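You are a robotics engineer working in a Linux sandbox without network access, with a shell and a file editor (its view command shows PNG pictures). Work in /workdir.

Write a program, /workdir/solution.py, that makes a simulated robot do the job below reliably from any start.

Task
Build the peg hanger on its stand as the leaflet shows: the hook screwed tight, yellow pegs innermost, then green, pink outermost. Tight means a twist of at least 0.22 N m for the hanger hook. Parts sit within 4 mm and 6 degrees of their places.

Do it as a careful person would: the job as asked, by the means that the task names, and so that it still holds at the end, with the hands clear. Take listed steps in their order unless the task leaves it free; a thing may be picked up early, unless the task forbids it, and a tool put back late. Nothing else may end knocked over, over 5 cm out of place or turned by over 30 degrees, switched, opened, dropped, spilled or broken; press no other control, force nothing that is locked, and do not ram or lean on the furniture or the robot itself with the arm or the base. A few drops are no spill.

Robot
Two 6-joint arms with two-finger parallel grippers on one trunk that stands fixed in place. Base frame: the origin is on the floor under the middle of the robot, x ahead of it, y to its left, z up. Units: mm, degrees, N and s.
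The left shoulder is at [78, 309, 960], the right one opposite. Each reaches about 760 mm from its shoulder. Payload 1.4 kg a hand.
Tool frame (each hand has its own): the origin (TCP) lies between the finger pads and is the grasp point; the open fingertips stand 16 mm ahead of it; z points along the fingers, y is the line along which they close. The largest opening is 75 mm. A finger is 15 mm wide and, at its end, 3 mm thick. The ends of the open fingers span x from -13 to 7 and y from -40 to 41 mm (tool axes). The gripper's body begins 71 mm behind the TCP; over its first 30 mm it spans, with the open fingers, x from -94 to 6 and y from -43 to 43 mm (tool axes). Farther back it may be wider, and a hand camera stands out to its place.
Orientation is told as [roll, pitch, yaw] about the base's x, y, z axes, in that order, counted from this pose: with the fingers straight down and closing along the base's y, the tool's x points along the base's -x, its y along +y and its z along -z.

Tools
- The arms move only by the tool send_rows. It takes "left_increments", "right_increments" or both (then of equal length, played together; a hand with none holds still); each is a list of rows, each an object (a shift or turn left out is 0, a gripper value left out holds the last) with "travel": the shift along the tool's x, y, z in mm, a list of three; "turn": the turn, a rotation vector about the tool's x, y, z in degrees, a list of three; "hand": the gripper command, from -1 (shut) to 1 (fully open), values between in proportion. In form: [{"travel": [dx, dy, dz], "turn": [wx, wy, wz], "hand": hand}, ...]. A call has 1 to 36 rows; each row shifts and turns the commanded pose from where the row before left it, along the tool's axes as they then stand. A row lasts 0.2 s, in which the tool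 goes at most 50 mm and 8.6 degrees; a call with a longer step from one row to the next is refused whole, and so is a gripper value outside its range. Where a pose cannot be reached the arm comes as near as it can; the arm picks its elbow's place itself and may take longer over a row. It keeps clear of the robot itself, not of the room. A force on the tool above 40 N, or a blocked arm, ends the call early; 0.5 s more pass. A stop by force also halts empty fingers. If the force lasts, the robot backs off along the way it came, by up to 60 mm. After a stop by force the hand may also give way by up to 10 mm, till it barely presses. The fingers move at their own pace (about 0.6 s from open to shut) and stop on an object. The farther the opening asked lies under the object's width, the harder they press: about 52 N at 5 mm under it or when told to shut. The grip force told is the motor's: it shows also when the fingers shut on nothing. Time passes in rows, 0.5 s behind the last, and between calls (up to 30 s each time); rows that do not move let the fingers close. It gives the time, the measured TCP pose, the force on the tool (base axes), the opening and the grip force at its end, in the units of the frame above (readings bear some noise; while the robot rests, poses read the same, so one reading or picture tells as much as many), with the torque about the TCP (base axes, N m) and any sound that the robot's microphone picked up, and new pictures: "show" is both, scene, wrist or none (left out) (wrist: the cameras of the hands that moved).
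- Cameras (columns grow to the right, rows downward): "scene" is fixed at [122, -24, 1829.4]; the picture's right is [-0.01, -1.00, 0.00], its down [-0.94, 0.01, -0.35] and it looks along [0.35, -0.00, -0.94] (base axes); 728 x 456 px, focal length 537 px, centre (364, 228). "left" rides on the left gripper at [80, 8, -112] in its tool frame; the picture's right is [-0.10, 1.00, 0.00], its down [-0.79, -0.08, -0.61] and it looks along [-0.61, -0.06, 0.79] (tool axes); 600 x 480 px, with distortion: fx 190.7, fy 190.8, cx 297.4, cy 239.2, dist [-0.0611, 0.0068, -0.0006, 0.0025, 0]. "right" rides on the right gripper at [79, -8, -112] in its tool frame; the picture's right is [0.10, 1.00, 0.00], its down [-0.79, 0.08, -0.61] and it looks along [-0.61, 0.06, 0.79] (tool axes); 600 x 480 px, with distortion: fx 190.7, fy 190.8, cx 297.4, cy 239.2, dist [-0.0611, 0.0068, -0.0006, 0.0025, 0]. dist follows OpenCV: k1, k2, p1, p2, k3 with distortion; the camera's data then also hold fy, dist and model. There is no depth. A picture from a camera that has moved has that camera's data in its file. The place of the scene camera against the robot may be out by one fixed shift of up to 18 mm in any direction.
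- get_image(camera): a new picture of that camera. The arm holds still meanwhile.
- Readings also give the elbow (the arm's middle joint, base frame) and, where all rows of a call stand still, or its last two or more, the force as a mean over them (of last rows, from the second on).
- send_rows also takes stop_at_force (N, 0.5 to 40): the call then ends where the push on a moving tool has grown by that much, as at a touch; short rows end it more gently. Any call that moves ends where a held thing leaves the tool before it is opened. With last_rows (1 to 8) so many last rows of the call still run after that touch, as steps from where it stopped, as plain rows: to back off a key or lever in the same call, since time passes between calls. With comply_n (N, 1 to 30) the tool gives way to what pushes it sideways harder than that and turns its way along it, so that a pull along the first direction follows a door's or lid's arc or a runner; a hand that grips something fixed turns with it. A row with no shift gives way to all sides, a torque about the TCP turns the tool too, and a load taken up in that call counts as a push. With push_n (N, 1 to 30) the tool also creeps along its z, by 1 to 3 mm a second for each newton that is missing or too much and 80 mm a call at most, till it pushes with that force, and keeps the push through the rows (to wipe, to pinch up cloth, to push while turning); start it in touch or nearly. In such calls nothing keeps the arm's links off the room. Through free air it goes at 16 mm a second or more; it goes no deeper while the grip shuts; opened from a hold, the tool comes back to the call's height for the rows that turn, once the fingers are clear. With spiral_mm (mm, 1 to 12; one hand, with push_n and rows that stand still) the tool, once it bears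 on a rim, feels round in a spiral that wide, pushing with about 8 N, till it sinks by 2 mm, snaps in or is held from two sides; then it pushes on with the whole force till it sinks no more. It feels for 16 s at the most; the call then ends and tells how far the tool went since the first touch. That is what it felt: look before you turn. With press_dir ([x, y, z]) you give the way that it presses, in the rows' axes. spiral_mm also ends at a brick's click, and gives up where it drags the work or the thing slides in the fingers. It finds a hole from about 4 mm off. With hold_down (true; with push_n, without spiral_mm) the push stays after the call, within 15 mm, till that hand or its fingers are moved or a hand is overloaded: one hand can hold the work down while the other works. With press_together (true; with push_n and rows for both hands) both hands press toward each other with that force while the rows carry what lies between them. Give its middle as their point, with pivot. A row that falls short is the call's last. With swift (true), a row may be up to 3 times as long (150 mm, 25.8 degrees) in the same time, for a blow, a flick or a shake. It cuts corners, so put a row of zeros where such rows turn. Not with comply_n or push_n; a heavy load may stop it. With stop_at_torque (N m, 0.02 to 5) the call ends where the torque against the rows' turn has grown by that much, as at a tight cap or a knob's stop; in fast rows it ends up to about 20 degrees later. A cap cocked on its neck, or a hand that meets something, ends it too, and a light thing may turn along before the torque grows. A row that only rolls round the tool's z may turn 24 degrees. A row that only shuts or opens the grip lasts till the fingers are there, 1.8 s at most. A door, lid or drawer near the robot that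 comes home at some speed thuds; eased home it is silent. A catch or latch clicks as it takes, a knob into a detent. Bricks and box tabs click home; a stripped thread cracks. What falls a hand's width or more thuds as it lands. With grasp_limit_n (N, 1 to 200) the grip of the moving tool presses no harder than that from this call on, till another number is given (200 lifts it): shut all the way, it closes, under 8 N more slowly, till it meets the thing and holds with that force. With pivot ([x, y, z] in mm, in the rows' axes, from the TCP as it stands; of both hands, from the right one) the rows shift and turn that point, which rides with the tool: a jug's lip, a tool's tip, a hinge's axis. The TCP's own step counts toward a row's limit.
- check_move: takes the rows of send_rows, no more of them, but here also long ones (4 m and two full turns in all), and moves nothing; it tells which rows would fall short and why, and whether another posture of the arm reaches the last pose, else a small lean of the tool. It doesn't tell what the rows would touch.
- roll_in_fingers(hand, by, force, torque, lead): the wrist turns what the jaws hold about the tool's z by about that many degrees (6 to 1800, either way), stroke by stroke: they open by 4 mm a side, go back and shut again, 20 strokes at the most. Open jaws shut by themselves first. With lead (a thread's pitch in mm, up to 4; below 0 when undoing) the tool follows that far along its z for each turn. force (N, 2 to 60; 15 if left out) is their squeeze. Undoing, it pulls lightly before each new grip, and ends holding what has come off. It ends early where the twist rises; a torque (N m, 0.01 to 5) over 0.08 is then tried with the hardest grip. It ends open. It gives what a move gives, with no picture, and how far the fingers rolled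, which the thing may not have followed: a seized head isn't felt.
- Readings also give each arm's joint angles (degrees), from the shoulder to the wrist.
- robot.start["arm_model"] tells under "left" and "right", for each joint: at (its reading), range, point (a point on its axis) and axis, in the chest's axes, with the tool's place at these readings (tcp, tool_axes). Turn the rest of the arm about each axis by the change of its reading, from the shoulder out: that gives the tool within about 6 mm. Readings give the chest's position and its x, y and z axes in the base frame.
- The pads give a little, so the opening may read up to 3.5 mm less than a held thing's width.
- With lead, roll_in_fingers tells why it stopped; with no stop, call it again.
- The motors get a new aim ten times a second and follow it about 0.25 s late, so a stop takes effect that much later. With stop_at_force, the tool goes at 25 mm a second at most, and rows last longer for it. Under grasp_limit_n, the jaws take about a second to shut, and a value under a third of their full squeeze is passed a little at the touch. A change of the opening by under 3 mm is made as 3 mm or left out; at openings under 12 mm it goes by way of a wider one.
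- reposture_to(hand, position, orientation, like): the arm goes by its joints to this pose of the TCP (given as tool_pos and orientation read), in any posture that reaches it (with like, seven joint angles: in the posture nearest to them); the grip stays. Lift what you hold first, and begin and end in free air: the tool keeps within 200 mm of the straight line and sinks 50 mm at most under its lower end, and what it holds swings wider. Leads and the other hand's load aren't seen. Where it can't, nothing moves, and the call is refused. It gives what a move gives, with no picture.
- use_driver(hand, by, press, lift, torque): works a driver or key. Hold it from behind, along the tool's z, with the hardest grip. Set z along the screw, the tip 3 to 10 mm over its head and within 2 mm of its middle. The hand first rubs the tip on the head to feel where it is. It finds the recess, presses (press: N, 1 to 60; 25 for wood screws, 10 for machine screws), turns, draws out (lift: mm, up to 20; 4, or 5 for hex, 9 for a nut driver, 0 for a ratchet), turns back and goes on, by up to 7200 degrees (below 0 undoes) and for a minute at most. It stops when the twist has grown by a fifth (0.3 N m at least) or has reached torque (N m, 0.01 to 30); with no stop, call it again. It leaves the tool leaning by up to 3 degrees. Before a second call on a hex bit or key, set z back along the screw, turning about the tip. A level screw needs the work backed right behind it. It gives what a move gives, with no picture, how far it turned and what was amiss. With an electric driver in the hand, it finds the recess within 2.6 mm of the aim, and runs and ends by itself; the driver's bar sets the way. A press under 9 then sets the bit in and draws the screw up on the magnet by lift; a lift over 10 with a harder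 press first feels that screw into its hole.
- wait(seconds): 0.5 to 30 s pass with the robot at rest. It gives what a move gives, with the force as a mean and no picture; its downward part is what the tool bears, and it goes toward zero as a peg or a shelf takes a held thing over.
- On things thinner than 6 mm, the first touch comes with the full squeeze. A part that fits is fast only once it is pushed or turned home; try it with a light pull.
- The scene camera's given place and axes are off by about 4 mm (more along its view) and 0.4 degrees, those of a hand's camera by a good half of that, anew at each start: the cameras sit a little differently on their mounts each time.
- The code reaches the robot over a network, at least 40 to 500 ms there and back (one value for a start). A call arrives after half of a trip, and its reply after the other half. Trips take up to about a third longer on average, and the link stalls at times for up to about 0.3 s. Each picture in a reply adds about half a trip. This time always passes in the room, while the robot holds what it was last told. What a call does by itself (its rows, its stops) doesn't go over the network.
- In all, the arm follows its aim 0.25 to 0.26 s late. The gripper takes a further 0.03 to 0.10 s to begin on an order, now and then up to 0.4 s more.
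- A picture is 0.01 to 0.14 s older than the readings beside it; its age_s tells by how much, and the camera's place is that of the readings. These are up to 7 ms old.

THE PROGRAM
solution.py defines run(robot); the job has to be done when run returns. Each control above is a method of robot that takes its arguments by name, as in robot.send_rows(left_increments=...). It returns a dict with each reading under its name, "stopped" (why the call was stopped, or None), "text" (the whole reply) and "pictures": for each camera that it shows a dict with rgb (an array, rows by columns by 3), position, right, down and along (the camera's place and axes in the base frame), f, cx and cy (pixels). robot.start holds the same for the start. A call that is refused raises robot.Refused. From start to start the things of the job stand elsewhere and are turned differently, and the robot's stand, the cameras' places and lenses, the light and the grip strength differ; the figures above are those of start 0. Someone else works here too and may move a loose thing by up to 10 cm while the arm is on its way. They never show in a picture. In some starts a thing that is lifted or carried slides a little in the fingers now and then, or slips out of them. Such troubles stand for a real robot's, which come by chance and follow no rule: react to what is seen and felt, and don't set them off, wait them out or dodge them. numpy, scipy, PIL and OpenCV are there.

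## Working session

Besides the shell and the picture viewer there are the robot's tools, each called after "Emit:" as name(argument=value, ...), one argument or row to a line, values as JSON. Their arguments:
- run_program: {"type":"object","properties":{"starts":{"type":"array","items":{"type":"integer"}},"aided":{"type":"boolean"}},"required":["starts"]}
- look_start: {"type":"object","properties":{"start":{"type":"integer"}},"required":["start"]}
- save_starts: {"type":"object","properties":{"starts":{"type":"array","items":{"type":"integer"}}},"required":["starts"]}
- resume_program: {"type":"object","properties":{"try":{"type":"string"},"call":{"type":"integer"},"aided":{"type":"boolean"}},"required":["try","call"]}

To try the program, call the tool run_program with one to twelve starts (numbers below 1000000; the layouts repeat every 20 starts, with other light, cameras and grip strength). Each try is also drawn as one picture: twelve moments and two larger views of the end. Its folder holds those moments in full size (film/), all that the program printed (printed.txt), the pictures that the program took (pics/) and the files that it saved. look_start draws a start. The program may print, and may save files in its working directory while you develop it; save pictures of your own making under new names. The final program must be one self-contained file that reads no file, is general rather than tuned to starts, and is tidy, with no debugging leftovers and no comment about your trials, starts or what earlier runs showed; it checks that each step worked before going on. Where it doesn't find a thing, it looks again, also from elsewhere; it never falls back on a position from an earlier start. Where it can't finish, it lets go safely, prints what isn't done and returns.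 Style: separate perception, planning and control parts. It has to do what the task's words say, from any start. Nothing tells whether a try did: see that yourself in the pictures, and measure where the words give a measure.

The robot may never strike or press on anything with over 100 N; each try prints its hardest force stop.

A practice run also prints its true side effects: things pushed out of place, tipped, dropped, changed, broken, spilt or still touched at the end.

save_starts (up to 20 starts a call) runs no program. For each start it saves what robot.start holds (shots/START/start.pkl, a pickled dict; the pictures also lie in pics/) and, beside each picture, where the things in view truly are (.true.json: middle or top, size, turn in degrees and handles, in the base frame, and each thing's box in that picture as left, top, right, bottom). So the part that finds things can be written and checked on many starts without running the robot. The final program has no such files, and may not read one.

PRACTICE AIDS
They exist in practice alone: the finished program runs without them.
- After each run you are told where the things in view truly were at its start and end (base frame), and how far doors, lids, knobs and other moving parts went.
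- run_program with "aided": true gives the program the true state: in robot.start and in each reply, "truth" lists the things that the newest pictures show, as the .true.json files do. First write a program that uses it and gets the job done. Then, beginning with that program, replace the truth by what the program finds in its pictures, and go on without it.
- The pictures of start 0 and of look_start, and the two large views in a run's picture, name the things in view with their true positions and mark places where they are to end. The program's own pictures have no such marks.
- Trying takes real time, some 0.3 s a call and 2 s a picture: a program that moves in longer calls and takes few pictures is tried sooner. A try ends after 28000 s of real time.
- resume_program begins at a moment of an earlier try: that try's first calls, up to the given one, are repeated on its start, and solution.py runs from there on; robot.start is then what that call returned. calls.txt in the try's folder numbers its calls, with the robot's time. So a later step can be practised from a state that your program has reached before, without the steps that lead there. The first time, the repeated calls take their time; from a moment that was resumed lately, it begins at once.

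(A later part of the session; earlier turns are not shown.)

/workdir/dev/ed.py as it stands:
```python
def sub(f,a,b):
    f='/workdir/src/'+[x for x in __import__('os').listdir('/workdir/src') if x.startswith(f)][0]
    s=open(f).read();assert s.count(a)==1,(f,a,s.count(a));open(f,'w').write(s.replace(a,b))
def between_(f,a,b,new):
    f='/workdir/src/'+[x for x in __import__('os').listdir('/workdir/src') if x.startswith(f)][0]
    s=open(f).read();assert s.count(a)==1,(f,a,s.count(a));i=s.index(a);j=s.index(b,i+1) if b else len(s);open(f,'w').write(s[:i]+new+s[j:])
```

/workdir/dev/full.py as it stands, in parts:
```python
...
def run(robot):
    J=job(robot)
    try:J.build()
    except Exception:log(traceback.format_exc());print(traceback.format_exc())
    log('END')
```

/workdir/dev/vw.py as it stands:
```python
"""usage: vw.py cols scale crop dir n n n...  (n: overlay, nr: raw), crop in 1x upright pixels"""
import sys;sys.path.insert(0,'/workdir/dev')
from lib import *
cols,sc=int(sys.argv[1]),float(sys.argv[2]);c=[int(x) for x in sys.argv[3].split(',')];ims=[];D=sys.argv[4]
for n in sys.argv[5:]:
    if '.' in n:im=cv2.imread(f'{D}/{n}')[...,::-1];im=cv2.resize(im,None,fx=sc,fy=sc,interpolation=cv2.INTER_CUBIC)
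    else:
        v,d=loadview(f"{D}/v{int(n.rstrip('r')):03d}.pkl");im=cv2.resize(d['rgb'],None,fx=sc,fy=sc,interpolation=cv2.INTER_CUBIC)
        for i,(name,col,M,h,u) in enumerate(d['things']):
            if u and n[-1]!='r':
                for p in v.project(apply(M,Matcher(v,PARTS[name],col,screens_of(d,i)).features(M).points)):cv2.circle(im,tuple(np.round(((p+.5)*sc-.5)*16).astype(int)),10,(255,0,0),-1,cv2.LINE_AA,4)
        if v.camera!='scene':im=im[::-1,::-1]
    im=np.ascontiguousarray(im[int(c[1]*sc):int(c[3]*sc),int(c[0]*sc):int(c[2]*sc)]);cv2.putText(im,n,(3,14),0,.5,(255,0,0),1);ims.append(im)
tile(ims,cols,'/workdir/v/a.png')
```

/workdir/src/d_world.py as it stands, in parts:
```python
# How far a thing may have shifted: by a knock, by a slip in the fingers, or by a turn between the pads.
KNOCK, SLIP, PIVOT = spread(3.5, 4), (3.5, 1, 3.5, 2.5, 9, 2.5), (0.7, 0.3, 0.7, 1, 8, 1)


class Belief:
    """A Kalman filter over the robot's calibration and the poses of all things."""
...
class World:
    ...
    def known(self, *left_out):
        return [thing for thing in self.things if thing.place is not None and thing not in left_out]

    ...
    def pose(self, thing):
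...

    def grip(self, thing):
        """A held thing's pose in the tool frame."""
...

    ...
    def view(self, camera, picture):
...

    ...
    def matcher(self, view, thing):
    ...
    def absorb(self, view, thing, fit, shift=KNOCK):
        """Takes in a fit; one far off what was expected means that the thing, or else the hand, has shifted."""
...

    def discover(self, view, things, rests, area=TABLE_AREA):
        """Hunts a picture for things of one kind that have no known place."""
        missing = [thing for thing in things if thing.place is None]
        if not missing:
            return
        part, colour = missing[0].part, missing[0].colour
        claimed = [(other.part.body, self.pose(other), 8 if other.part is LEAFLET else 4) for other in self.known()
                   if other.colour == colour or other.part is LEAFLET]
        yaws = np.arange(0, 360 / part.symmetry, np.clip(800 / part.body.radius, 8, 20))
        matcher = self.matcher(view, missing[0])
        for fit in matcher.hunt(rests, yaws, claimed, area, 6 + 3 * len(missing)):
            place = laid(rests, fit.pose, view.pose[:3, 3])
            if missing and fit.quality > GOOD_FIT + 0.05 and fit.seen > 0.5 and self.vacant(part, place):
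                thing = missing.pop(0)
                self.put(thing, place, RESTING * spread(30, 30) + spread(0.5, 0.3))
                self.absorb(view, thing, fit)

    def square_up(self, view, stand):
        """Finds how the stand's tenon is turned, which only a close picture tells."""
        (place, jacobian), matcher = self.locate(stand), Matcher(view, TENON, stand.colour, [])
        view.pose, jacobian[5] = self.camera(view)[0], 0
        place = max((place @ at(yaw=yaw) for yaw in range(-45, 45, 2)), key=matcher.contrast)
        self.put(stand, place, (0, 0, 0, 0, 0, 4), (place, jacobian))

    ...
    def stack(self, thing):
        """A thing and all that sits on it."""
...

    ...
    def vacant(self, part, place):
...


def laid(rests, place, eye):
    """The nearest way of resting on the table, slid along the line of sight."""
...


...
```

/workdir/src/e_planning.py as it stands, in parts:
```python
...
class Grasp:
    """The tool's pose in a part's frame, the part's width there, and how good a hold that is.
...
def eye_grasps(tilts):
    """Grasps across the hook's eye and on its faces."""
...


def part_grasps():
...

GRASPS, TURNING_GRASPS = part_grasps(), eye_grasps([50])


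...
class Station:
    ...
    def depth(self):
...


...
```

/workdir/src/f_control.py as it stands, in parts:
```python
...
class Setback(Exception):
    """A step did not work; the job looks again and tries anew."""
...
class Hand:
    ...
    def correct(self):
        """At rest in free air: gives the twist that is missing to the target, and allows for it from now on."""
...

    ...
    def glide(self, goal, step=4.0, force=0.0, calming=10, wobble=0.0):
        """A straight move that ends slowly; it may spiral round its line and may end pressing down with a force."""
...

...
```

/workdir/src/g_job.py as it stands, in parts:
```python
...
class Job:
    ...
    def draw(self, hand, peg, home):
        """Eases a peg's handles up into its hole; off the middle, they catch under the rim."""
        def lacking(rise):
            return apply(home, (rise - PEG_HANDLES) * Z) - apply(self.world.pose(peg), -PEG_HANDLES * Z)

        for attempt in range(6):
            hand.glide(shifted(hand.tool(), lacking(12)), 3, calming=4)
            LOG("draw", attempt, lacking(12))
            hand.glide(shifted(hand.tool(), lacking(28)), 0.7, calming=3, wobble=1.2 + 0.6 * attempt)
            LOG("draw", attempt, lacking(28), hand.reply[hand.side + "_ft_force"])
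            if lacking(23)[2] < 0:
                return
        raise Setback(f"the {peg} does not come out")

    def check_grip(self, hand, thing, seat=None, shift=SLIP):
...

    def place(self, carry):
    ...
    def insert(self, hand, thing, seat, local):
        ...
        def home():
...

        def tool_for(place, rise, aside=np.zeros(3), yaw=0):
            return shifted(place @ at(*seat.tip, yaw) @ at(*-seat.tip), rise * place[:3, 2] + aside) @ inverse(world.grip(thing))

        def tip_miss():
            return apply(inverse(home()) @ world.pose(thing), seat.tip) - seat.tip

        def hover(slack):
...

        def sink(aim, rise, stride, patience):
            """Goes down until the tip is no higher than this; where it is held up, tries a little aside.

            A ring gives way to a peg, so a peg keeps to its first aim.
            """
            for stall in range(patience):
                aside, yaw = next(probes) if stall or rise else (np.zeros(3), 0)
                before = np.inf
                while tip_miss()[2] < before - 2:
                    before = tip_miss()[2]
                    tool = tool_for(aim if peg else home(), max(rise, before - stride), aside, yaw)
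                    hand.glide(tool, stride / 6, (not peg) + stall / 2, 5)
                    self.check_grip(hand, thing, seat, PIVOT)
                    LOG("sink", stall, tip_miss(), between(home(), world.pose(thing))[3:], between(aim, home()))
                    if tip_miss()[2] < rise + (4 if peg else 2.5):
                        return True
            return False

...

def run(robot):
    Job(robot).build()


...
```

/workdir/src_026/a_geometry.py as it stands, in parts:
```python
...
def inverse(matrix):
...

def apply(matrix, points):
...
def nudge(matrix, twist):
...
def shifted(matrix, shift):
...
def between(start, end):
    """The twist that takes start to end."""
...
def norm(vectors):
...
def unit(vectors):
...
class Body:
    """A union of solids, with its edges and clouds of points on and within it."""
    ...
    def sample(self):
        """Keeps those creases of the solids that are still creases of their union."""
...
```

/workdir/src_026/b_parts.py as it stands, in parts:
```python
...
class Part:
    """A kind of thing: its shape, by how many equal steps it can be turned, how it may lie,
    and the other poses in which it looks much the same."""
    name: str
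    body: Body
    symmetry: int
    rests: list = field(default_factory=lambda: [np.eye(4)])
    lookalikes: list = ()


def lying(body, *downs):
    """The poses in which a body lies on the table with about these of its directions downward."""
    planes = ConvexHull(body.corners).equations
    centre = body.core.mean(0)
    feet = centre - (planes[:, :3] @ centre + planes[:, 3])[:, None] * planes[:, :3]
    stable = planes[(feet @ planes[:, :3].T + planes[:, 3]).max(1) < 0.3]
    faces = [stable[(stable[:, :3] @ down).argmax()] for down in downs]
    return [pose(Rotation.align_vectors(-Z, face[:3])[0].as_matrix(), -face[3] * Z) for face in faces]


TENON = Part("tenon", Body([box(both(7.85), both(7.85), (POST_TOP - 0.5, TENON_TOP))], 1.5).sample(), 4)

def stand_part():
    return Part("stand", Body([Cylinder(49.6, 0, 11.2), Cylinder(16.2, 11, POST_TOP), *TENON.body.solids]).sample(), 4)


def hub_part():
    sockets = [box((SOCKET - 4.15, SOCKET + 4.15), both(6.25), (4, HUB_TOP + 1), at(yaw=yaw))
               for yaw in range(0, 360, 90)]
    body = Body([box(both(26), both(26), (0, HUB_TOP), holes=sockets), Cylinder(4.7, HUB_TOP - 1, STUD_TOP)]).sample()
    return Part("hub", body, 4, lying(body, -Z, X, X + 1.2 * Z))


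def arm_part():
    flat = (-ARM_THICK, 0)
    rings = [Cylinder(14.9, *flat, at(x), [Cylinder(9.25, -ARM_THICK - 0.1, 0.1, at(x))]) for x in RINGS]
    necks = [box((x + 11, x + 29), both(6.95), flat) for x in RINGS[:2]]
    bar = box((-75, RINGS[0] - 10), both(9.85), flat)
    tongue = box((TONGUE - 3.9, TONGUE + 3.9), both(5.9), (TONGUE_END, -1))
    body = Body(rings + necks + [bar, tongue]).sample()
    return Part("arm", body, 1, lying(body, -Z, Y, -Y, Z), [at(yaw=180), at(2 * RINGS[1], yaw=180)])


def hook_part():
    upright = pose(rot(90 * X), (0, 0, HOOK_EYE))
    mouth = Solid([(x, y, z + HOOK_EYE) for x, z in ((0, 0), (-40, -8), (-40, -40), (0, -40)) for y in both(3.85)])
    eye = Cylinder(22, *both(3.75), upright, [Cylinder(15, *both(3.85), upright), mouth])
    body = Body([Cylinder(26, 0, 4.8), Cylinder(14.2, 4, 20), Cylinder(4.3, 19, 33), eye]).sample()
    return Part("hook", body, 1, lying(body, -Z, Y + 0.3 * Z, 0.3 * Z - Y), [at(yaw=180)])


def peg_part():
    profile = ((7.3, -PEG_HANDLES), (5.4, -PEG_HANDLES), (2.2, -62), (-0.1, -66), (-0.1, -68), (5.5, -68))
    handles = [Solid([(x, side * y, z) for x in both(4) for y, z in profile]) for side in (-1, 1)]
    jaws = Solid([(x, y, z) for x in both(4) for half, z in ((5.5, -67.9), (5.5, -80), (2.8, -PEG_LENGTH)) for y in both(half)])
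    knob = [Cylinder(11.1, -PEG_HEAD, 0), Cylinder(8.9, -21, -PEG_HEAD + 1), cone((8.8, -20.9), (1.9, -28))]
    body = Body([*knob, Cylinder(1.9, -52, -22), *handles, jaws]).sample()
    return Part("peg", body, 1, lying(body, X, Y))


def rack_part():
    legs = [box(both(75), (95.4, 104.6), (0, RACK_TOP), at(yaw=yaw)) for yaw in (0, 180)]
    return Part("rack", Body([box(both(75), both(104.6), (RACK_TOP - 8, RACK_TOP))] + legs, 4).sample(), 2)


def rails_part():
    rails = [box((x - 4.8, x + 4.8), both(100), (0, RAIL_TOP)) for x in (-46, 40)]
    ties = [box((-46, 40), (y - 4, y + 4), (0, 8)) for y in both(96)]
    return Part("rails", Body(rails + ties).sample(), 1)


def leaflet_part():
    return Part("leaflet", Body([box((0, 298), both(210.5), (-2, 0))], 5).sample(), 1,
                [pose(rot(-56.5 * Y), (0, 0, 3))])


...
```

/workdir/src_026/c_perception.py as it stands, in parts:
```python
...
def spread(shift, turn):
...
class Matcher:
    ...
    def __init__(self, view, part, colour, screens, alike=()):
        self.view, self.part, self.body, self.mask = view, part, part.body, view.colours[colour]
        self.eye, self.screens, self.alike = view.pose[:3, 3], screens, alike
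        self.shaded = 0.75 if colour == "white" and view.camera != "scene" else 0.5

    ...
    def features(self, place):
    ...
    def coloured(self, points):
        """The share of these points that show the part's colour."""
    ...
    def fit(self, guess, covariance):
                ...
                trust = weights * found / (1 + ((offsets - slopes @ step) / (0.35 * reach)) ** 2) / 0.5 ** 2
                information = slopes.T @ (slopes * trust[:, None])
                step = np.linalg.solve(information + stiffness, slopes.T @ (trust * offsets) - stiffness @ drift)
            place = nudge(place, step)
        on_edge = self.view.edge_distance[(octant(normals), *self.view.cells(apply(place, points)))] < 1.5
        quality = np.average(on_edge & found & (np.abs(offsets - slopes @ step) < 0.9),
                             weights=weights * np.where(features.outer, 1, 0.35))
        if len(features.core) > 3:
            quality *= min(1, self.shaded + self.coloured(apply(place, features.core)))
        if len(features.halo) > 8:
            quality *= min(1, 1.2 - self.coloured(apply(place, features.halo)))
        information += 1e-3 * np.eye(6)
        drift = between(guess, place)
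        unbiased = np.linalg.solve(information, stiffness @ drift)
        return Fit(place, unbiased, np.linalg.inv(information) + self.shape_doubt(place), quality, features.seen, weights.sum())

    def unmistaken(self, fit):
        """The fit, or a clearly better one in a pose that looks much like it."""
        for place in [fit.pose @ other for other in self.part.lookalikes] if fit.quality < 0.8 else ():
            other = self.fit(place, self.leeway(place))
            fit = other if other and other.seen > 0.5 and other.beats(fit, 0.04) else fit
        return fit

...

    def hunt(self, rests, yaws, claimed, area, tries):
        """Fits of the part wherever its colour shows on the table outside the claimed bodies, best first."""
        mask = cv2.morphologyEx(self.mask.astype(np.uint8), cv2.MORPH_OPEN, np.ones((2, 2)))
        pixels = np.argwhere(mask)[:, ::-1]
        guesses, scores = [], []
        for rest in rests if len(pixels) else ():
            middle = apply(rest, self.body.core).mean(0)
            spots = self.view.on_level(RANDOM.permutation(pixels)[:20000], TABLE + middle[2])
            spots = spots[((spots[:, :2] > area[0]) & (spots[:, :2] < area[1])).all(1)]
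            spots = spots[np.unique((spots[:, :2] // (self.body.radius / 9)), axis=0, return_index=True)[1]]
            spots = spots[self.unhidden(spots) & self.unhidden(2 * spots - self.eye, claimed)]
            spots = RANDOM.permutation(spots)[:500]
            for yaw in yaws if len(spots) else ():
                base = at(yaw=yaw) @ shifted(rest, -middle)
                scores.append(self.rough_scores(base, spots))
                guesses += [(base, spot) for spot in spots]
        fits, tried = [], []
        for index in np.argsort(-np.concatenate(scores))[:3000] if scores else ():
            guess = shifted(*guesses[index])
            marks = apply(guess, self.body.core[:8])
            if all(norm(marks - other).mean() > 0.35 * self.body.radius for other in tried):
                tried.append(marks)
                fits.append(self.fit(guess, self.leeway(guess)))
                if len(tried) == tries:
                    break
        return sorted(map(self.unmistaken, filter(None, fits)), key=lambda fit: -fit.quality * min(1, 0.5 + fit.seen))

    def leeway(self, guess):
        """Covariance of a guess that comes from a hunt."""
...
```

```bash
cd /workdir && cp -r src src_027 && cd dev && python3 - <<'E'
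from ed import *
# shaded white things
sub('c_','self.shaded = 0.75 if colour == "white" and view.camera != "scene" else 0.5','self.pale = colour == "white" and view.camera != "scene"')
sub('c_','''            quality *= min(1, self.shaded + self.coloured(apply(place, features.core)))''','''            quality *= min(1, self.shade(place) + self.coloured(apply(place, features.core)))''')
sub('c_','''    def unmistaken(self, fit):''','''    def shade(self, place):
        """How much a lack of the part's colour is forgiven: white turns grey in the shadow of a hand."""
        return np.interp(norm(place[:3, 3] - self.eye), (250, 350), (0.92, 0.75)) if self.pale else 0.5

    def unmistaken(self, fit):''')
# draw
sub('g_','''            hand.glide(shifted(hand.tool(), lacking(12)), 3, calming=4)
''','''            hand.glide(shifted(hand.tool(), lacking(12)), 3, calming=4)
            hand.correct()
''')
# insert
between_('g_','''        def tool_for(place, rise, aside=np.zeros(3), yaw=0):''','''        def tip_miss():''','''        def tool_for(place, rise, probe=np.zeros(6)):
            return place @ nudge(at(*seat.tip + rise * Z), probe) @ at(*-seat.tip) @ inverse(world.grip(thing))

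''')
between_('g_','''        def sink(aim, rise, stride, patience):''','''def run(robot):''','''        def sink(aim, rise, stride, probes):
            """Goes down until the tip is no higher than this; where it is held up, goes on with the next probe.

            A ring gives way to a peg, so a peg keeps to its first aim.
            """
            for stall, probe in enumerate(probes):
                before = np.inf
                while tip_miss()[2] < before - 2:
                    before = tip_miss()[2]
                    tool = tool_for(aim if peg else home(), max(rise, before - stride), probe)
                    hand.glide(tool, stride / 6, (not peg) + stall / 2, 5)
                    self.check_grip(hand, thing, seat, PIVOT)
                    LOG("sink", stall, tip_miss(), between(home(), world.pose(thing))[3:], between(aim, home()))
                    if tip_miss()[2] < rise + (4 if peg else 2.5):
                        return True
            return False

        bearings = rot(np.outer(137 * np.arange(10), Z)) @ X
        spiral = [np.r_[0.6 * np.sqrt(n) * bearing, 0, 0, (0, 0, 2, -2)[n % 4] * (1 + n // 4)] for n, bearing in enumerate(bearings)]
        rocking = (np.r_[tip_miss()[:2], 0, 2.2 * bearing] for bearing in bearings)
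        self.go(hand, tool_for(home(), seat.depth + 18))
        hand.refuge = hand.target
        self.check_grip(hand, thing, seat)
        for first in range(0, len(spiral), 2):
            aim = hover({PEG: 2.2, HOOK: 1}.get(thing.part, 1.5))
            if sink(aim, max(seat.depth - (9 if peg else 6), 0), 20 if peg else 16, spiral[first:first + 2]):
                if sink(aim, 0, 14 + seat.depth / 3.5, spiral[:6 if peg else 1]) or not peg and sink(aim, 0, 5, rocking):
                    return
                break
        raise Setback(f"the {thing} does not go in")


''')
E
cd .. && export PYTHONPATH=$PYTHONPATH:/workdir/dev; cat > /tmp/t3.py <<'E'
from lib import *
for p in (HUB,ARM,HOOK,PEG):
    b=p.body;H=ConvexHull(b.corners);planes=np.unique(H.equations.round(3),axis=0)
    g=np.stack(np.meshgrid(*[np.arange(l,h,.7) for l,h in zip(b.corners.min(0),b.corners.max(0))]),-1).reshape(-1,3);c=g[b.depth(g)>0].mean(0)
    print(p.name,'com',c,'core',b.core.mean(0),'rests',[(r[2,:3].round(2).tolist(),round(r[2,3],1)) for r in p.rests])
    # roll downhill from random directions
    rng=np.random.default_rng(0);ends=[]
    P=b.corners[H.vertices]-c
    for k in range(300):
        u=unit(rng.normal(size=3));s=.1
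        while s>.002:
            cand=unit(u+s*rng.normal(size=(40,3)));h=-(cand@P.T).min(1);i=h.argmin()
            if h[i]<-(P@u).min()-1e-6:u=cand[i]
            else:s*=.6
        ends.append(u)
    ends=np.array(ends);left=np.ones(len(ends),bool)
    while left.any():
        u=ends[left][0];m=left&(ends@u>.99);left&=~m
        if m.sum()>5:print('   up',u,m.sum()/3,'com height',round(-(P@u).min(),1))
E
python3 /tmp/t3.py; python3 dev/vw.py 3 4 240,220,360,400 runs/027_start58 90r 92r 98r
```

```text
hub com [ 0.24  0.24 14.38] core [ 1.46  1.01 14.48] rests [([0.0, 0.0, 1.0], np.float64(0.0)), ([-1.0, 0.0, 0.0], np.float64(26.0)), ([-0.74, 0.0, -0.67], np.float64(37.9))]
   up [0. 0. 1.] 31.0 com height 14.4
   up [-1. -0. -0.] 10.0 com height 25.8
   up [1. 0. 0.] 11.666666666666666 com height 26.2
   up [0. 1. 0.] 14.0 com height 26.3
   up [-0. -1. -0.] 9.0 com height 25.8
   up [-0.    0.75 -0.67] 7.0 com height 28.4
   up [ 0.74  0.   -0.67] 4.333333333333333 com height 28.4
   up [ 0.   -0.74 -0.67] 6.0 com height 28.1
   up [-0.74  0.   -0.67] 7.0 com height 28.1
arm com [-9.85  0.07 -5.59] core [-16.75  -0.02  -5.91] rests [([-0.14, 0.0, 0.99], np.float64(19.5)), ([-0.0, -1.0, 0.0], np.float64(14.9)), ([0.0, 1.0, 0.0], np.float64(14.9)), ([-0.0, 0.0, -1.0], np.float64(0.0))]
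   up [-0.14  0.    0.99] 22.333333333333332 com height 15.3
   up [-0. -0. -1.] 34.333333333333336 com height 5.6
   up [ 0.  1. -0.] 14.0 com height 15.0
   up [-0.   -0.91  0.41] 10.0 com height 15.0
   up [0.   0.91 0.41] 8.0 com height 15.1
   up [ 0. -1. -0.] 9.333333333333334 com height 14.8
hook com [ 0.61  0.01 17.9 ] core [-0.65 -1.64 13.8 ] rests [([0.0, 0.0, 1.0], np.float64(-0.0)), ([0.05, -0.95, -0.3], np.float64(26.2)), ([0.05, 0.95, -0.3], np.float64(26.2))]
   up [0. 0. 1.] 21.333333333333332 com height 17.9
   up [-0.17  0.94 -0.29] 22.333333333333332 com height 20.7
   up [-1.    0.   -0.08] 6.333333333333333 com height 23.9
   up [ 0.16  0.94 -0.29] 7.666666666666667 com height 20.9
   up [ 0.06 -0.95 -0.3 ] 13.0 com height 20.8
   up [-0.16 -0.94 -0.29] 18.0 com height 20.6
   up [ 1.    0.   -0.08] 4.666666666666667 com height 25.1
   up [ 0.94 -0.34 -0.08] 2.3333333333333335 com height 25.1
peg com [ -0.03   0.02 -29.51] core [ -0.07   0.58 -32.06] rests [([-1.0, 0.0, 0.09], np.float64(12.0)), ([-0.0, -1.0, 0.08], np.float64(12.2))]
   up [ 0.94 -0.34  0.08] 6.0 com height 9.6
   up [-1.    0.    0.09] 9.0 com height 9.5
   up [ 0.77 -0.64  0.07] 3.3333333333333335 com height 9.8
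   up [-0.   -1.    0.08] 7.333333333333333 com height 9.7
   up [-0.75  0.66  0.06] 2.3333333333333335 com height 9.9
   up [-0.5   0.86  0.06] 2.3333333333333335 com height 9.9
   up [0.94 0.34 0.08] 5.333333333333333 com height 9.6
   up [0.77 0.64 0.06] 4.0 com height 9.8
   up [-0.06  0.99  0.08] 10.666666666666666 com height 9.8
   up [-0.96 -0.26  0.08] 5.666666666666667 com height 9.7
   up [ 1.   -0.    0.09] 3.6666666666666665 com height 9.4
   up [0.17 0.98 0.07] 6.0 com height 9.8
   up [-0.94  0.34  0.08] 6.0 com height 9.7
   up [-0.81 -0.58  0.07] 5.0 com height 9.9
   up [-0.15 -0.99  0.07] 3.0 com height 9.7
   up [0.5  0.86 0.06] 5.0 com height 9.9
   up [ 0.17 -0.98  0.07] 4.333333333333333 com height 9.7
   up [ 0. -0. -1.] 3.6666666666666665 com height 29.5
   up [ 0.5  -0.86  0.06] 4.333333333333333 com height 9.9
   up [-0.5  -0.86  0.06] 2.3333333333333335 com height 9.9
```

View /workdir/v/a.png

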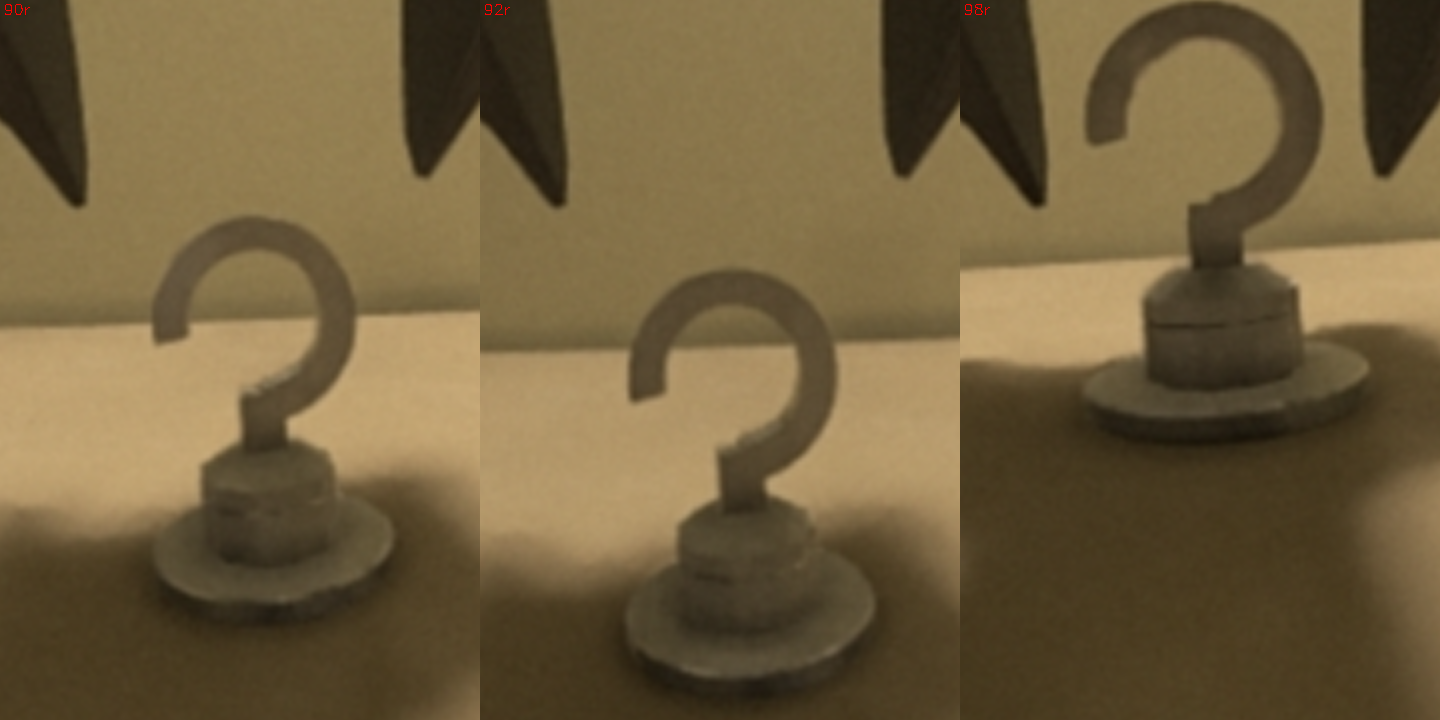

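```bash
cd /workdir/dev && python3 - <<'E'
from ed import *
# ---- parts
between_('b_','''    """A kind of thing: its shape, by how many''','''def lying(body''','''    """A kind of thing: its shape, over how many degrees its heading may differ when it stands right,
    how it may rest (the right way first), and the other poses in which it looks much the same."""
    name: str
    body: Body
    headings: float
    rests: list = field(default_factory=lambda: [np.eye(4)])
    lookalikes: list = ()

    def stances(self, rest, step):
        """The ways in which it may be turned while it rests so."""
        span = self.headings if rest[2, :3] @ self.rests[0][2, :3] > 0.95 else 360
        return [at(yaw=yaw) @ rest for yaw in np.arange(-span / 2, span / 2, step)]


''')
sub('b_','TENON_TOP))], 1.5).sample(), 4)','TENON_TOP))], 1.5).sample(), 90)')
sub('b_','*TENON.body.solids]).sample(), 4)','*TENON.body.solids]).sample(), 90)')
sub('b_','Part("hub", body, 4,','Part("hub", body, 90,')
sub('b_','Part("arm", body, 1, lying(body, -Z, Y, -Y, Z), [at(yaw=180), at(2 * RINGS[1], yaw=180)])','''Part("arm", body, 360, lying(body, -Z, Y, -Y, Y - 0.45 * Z, -Y - 0.45 * Z, Z), [at(yaw=180), at(2 * RINGS[1], yaw=180)])''')
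sub('b_','Part("hook", body, 1, lying(body, -Z, Y + 0.3 * Z, 0.3 * Z - Y),','Part("hook", body, 360, lying(body, -Z, Y + 0.3 * Z, 0.3 * Z - Y, X, -X),')
sub('b_','Part("peg", body, 1, lying(body, X, Y))','Part("peg", body, 360, lying(body, X, X + Y, Y, Y - X))')
sub('b_','+ legs, 4).sample(), 2)','+ legs, 4).sample(), 180)')
sub('b_','Body(rails + ties).sample(), 1)','Body(rails + ties).sample(), 360)')
sub('b_','''(-2, 0))], 5).sample(), 1,
                [pose''','''(-2, 0))], 5).sample(), 100, [pose''')
# ---- hunt
sub('c_','''    def hunt(self, rests, yaws, claimed, area, tries):
        """Fits of the part wherever its colour shows on the table outside the claimed bodies, best first."""''','''    def hunt(self, rests, slack, claimed, area, tries):
        """Fits of the part, about as it may rest, wherever its colour shows outside the claimed bodies; best first."""''')
sub('c_','''            for yaw in yaws if len(spots) else ():
                base = at(yaw=yaw) @ shifted(rest, -middle)
''','''            for base in self.part.stances(shifted(rest, -middle), np.clip(800 / self.body.radius, 8, 20)) if len(spots) else ():
''')
sub('c_','fits.append(self.fit(guess, self.leeway(guess)))','fits.append(self.fit(guess, self.leeway(guess) + np.diag(slack ** 2)))')
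sub('d_','''KNOCK, SLIP, PIVOT = spread(3.5, 4), (3.5, 1, 3.5, 2.5, 9, 2.5), (0.7, 0.3, 0.7, 1, 8, 1)
''','''KNOCK, SLIP, PIVOT = spread(3.5, 4), (3.5, 1, 3.5, 2.5, 9, 2.5), (0.7, 0.3, 0.7, 1, 8, 1)
# How far a thing may be from resting flat: where it was set out, or where it fell.
FLAT, PROPPED = spread(0.5, 0.3), np.array([0.5, 0.5, 12, 10, 10, 0.3])
''')
between_('d_','''    def discover(self, view, things, rests, area=TABLE_AREA):''','''    def square_up''','''    def discover(self, view, things, rests, slack=FLAT, support=None):
        """Hunts a picture for things of one kind that have no known place, on the table or on top of another thing."""
        missing, area = [thing for thing in things if thing.place is None], TABLE_AREA
        if not missing:
            return
        if support:
            corners = apply(self.pose(support), support.part.body.corners)
            area = np.array([corners.min(0), corners.max(0)])[:, :2]
            rests = [shifted(rest, (corners[:, 2].max() - TABLE) * Z) for rest in rests]
        part, colour = missing[0].part, missing[0].colour
        claimed = [(other.part.body, self.pose(other), 8 if other.part is LEAFLET else 4) for other in self.known()
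                   if other.colour == colour or other.part is LEAFLET]
        for fit in self.matcher(view, missing[0]).hunt(rests, 0.7 * slack, claimed, area, 6 + 3 * len(missing)):
            place = laid(rests, fit.pose, view.pose[:3, 3])
            shown = fit.quality > GOOD_FIT + 0.05 and fit.seen > (0.25 if part is LEAFLET else 0.5)
            if missing and shown and self.vacant(part, place):
                thing = missing.pop(0)
                self.put(thing, place, RESTING * spread(30, 30) + slack)
                self.absorb(view, thing, fit)

''')
# ---- planning
sub('e_','''GRASPS, TURNING_GRASPS = part_grasps(), eye_grasps([50])
''','''def round_spans(z, width):
    return [(z * Z, rot(yaw * Z) @ X, width) for yaw in range(0, 180, 15)]


GRASPS, TURNING_GRASPS = part_grasps(), eye_grasps([50])
# Where the fingers can close on a part however it lies: a point, the direction across and the width there.
SPANS = {HUB: [(14 * Z, across, 52) for across in (X, Y)],
         ARM: [((x, 0, -4.6), Y, 19.7 if x < RINGS[0] else 29.8) for x in (-52, *RINGS)]
         + [((x, 0, -4.6), Z, ARM_THICK) for x in (-45, 0, 40)],
         HOOK: round_spans(2.4, 52) + [(HOOK_EYE * Z, X, 44), (HOOK_EYE * Z, Y, 7.5)],
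         PEG: round_spans(-1, 22.2) + round_spans(-6, 22.2) + [(-74 * Z, X, 8), (-74 * Z, Y, 11)]}


def scoops(part, place):
    """Grasps from above for a part that lies anyhow, with the fingertips just clear of what it lies on."""
    floor = max(TABLE, apply(place, part.body.corners)[:, 2].min())
    for (point, across, width), side, tilt in itertools.product(SPANS[part], (-1, 1), range(-48, 49, 12)):
        y = side * place[:3, :3] @ across
        if abs(y[2]) < (0.45 if across is Z else 0.3):
            z = rot(tilt * y) @ unit(y[2] * y - Z)
            tool = pose(np.c_[np.cross(y, z), y, z], apply(place, np.array(point))) @ at(1, 0, -9)
            lift = max(0, floor + 2.5 - extent(tool, width + 20, -Z)[0])
            if lift < 7:
                yield Grasp(inverse(place) @ shifted(tool, lift * Z), width, -lift / 10 - 2 * abs(y[2]))
''')
E
grep -n "headroom\|way_in\|way_out\|Obstacles(" ../src/*.py | cut -c1-150
```

```text
../src/e_planning.py:112:        shifts = [0 * Z, 0.6 * way_in(tool)] + [share * way_out(depth, tool) for share in (0.5, 1)]
../src/e_planning.py:134:def way_in(tools):
../src/e_planning.py:139:def way_out(depths, tools):
../src/e_planning.py:142:    return np.where(depths > 0, (depths + 18) * Z, 1.2 * way_in(tools))
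../src/e_planning.py:150:    high[:, :3, 3] += way_out(np.broadcast_to(depths, down.shape)[down], low)
../src/e_planning.py:158:def headroom(tools):
../src/e_planning.py:223:        obstacles, grip, options = Obstacles(self.world), self.world.grip(thing), []
../src/e_planning.py:238:        part, obstacles, goals = things[0].part, Obstacles(self.world), self.stations(seat)
../src/e_planning.py:260:        scores[np.tile(headroom(tools) < gaps, 2)] = -np.inf
../src/e_planning.py:298:        obstacles, start = Obstacles(self.world, other.bodies()), limb.joints
../src/g_job.py:179:            refuge = shifted(tool, 1.4 * way_in(tool))
../src/g_job.py:378:        return shifted(tool, way_in(tool) * (1 if thing.part in (PEG, ARM) else 1.4))
../src/g_job.py:387:        away = way_out(seat.depth if seat else 0, planned)
../src/g_job.py:480:        self.go(hand, shifted(tool, 0.7 * way_out(0, tool)))
../src/g_job.py:488:        self.go(hand, shifted(tool, way_in(tool)))
```

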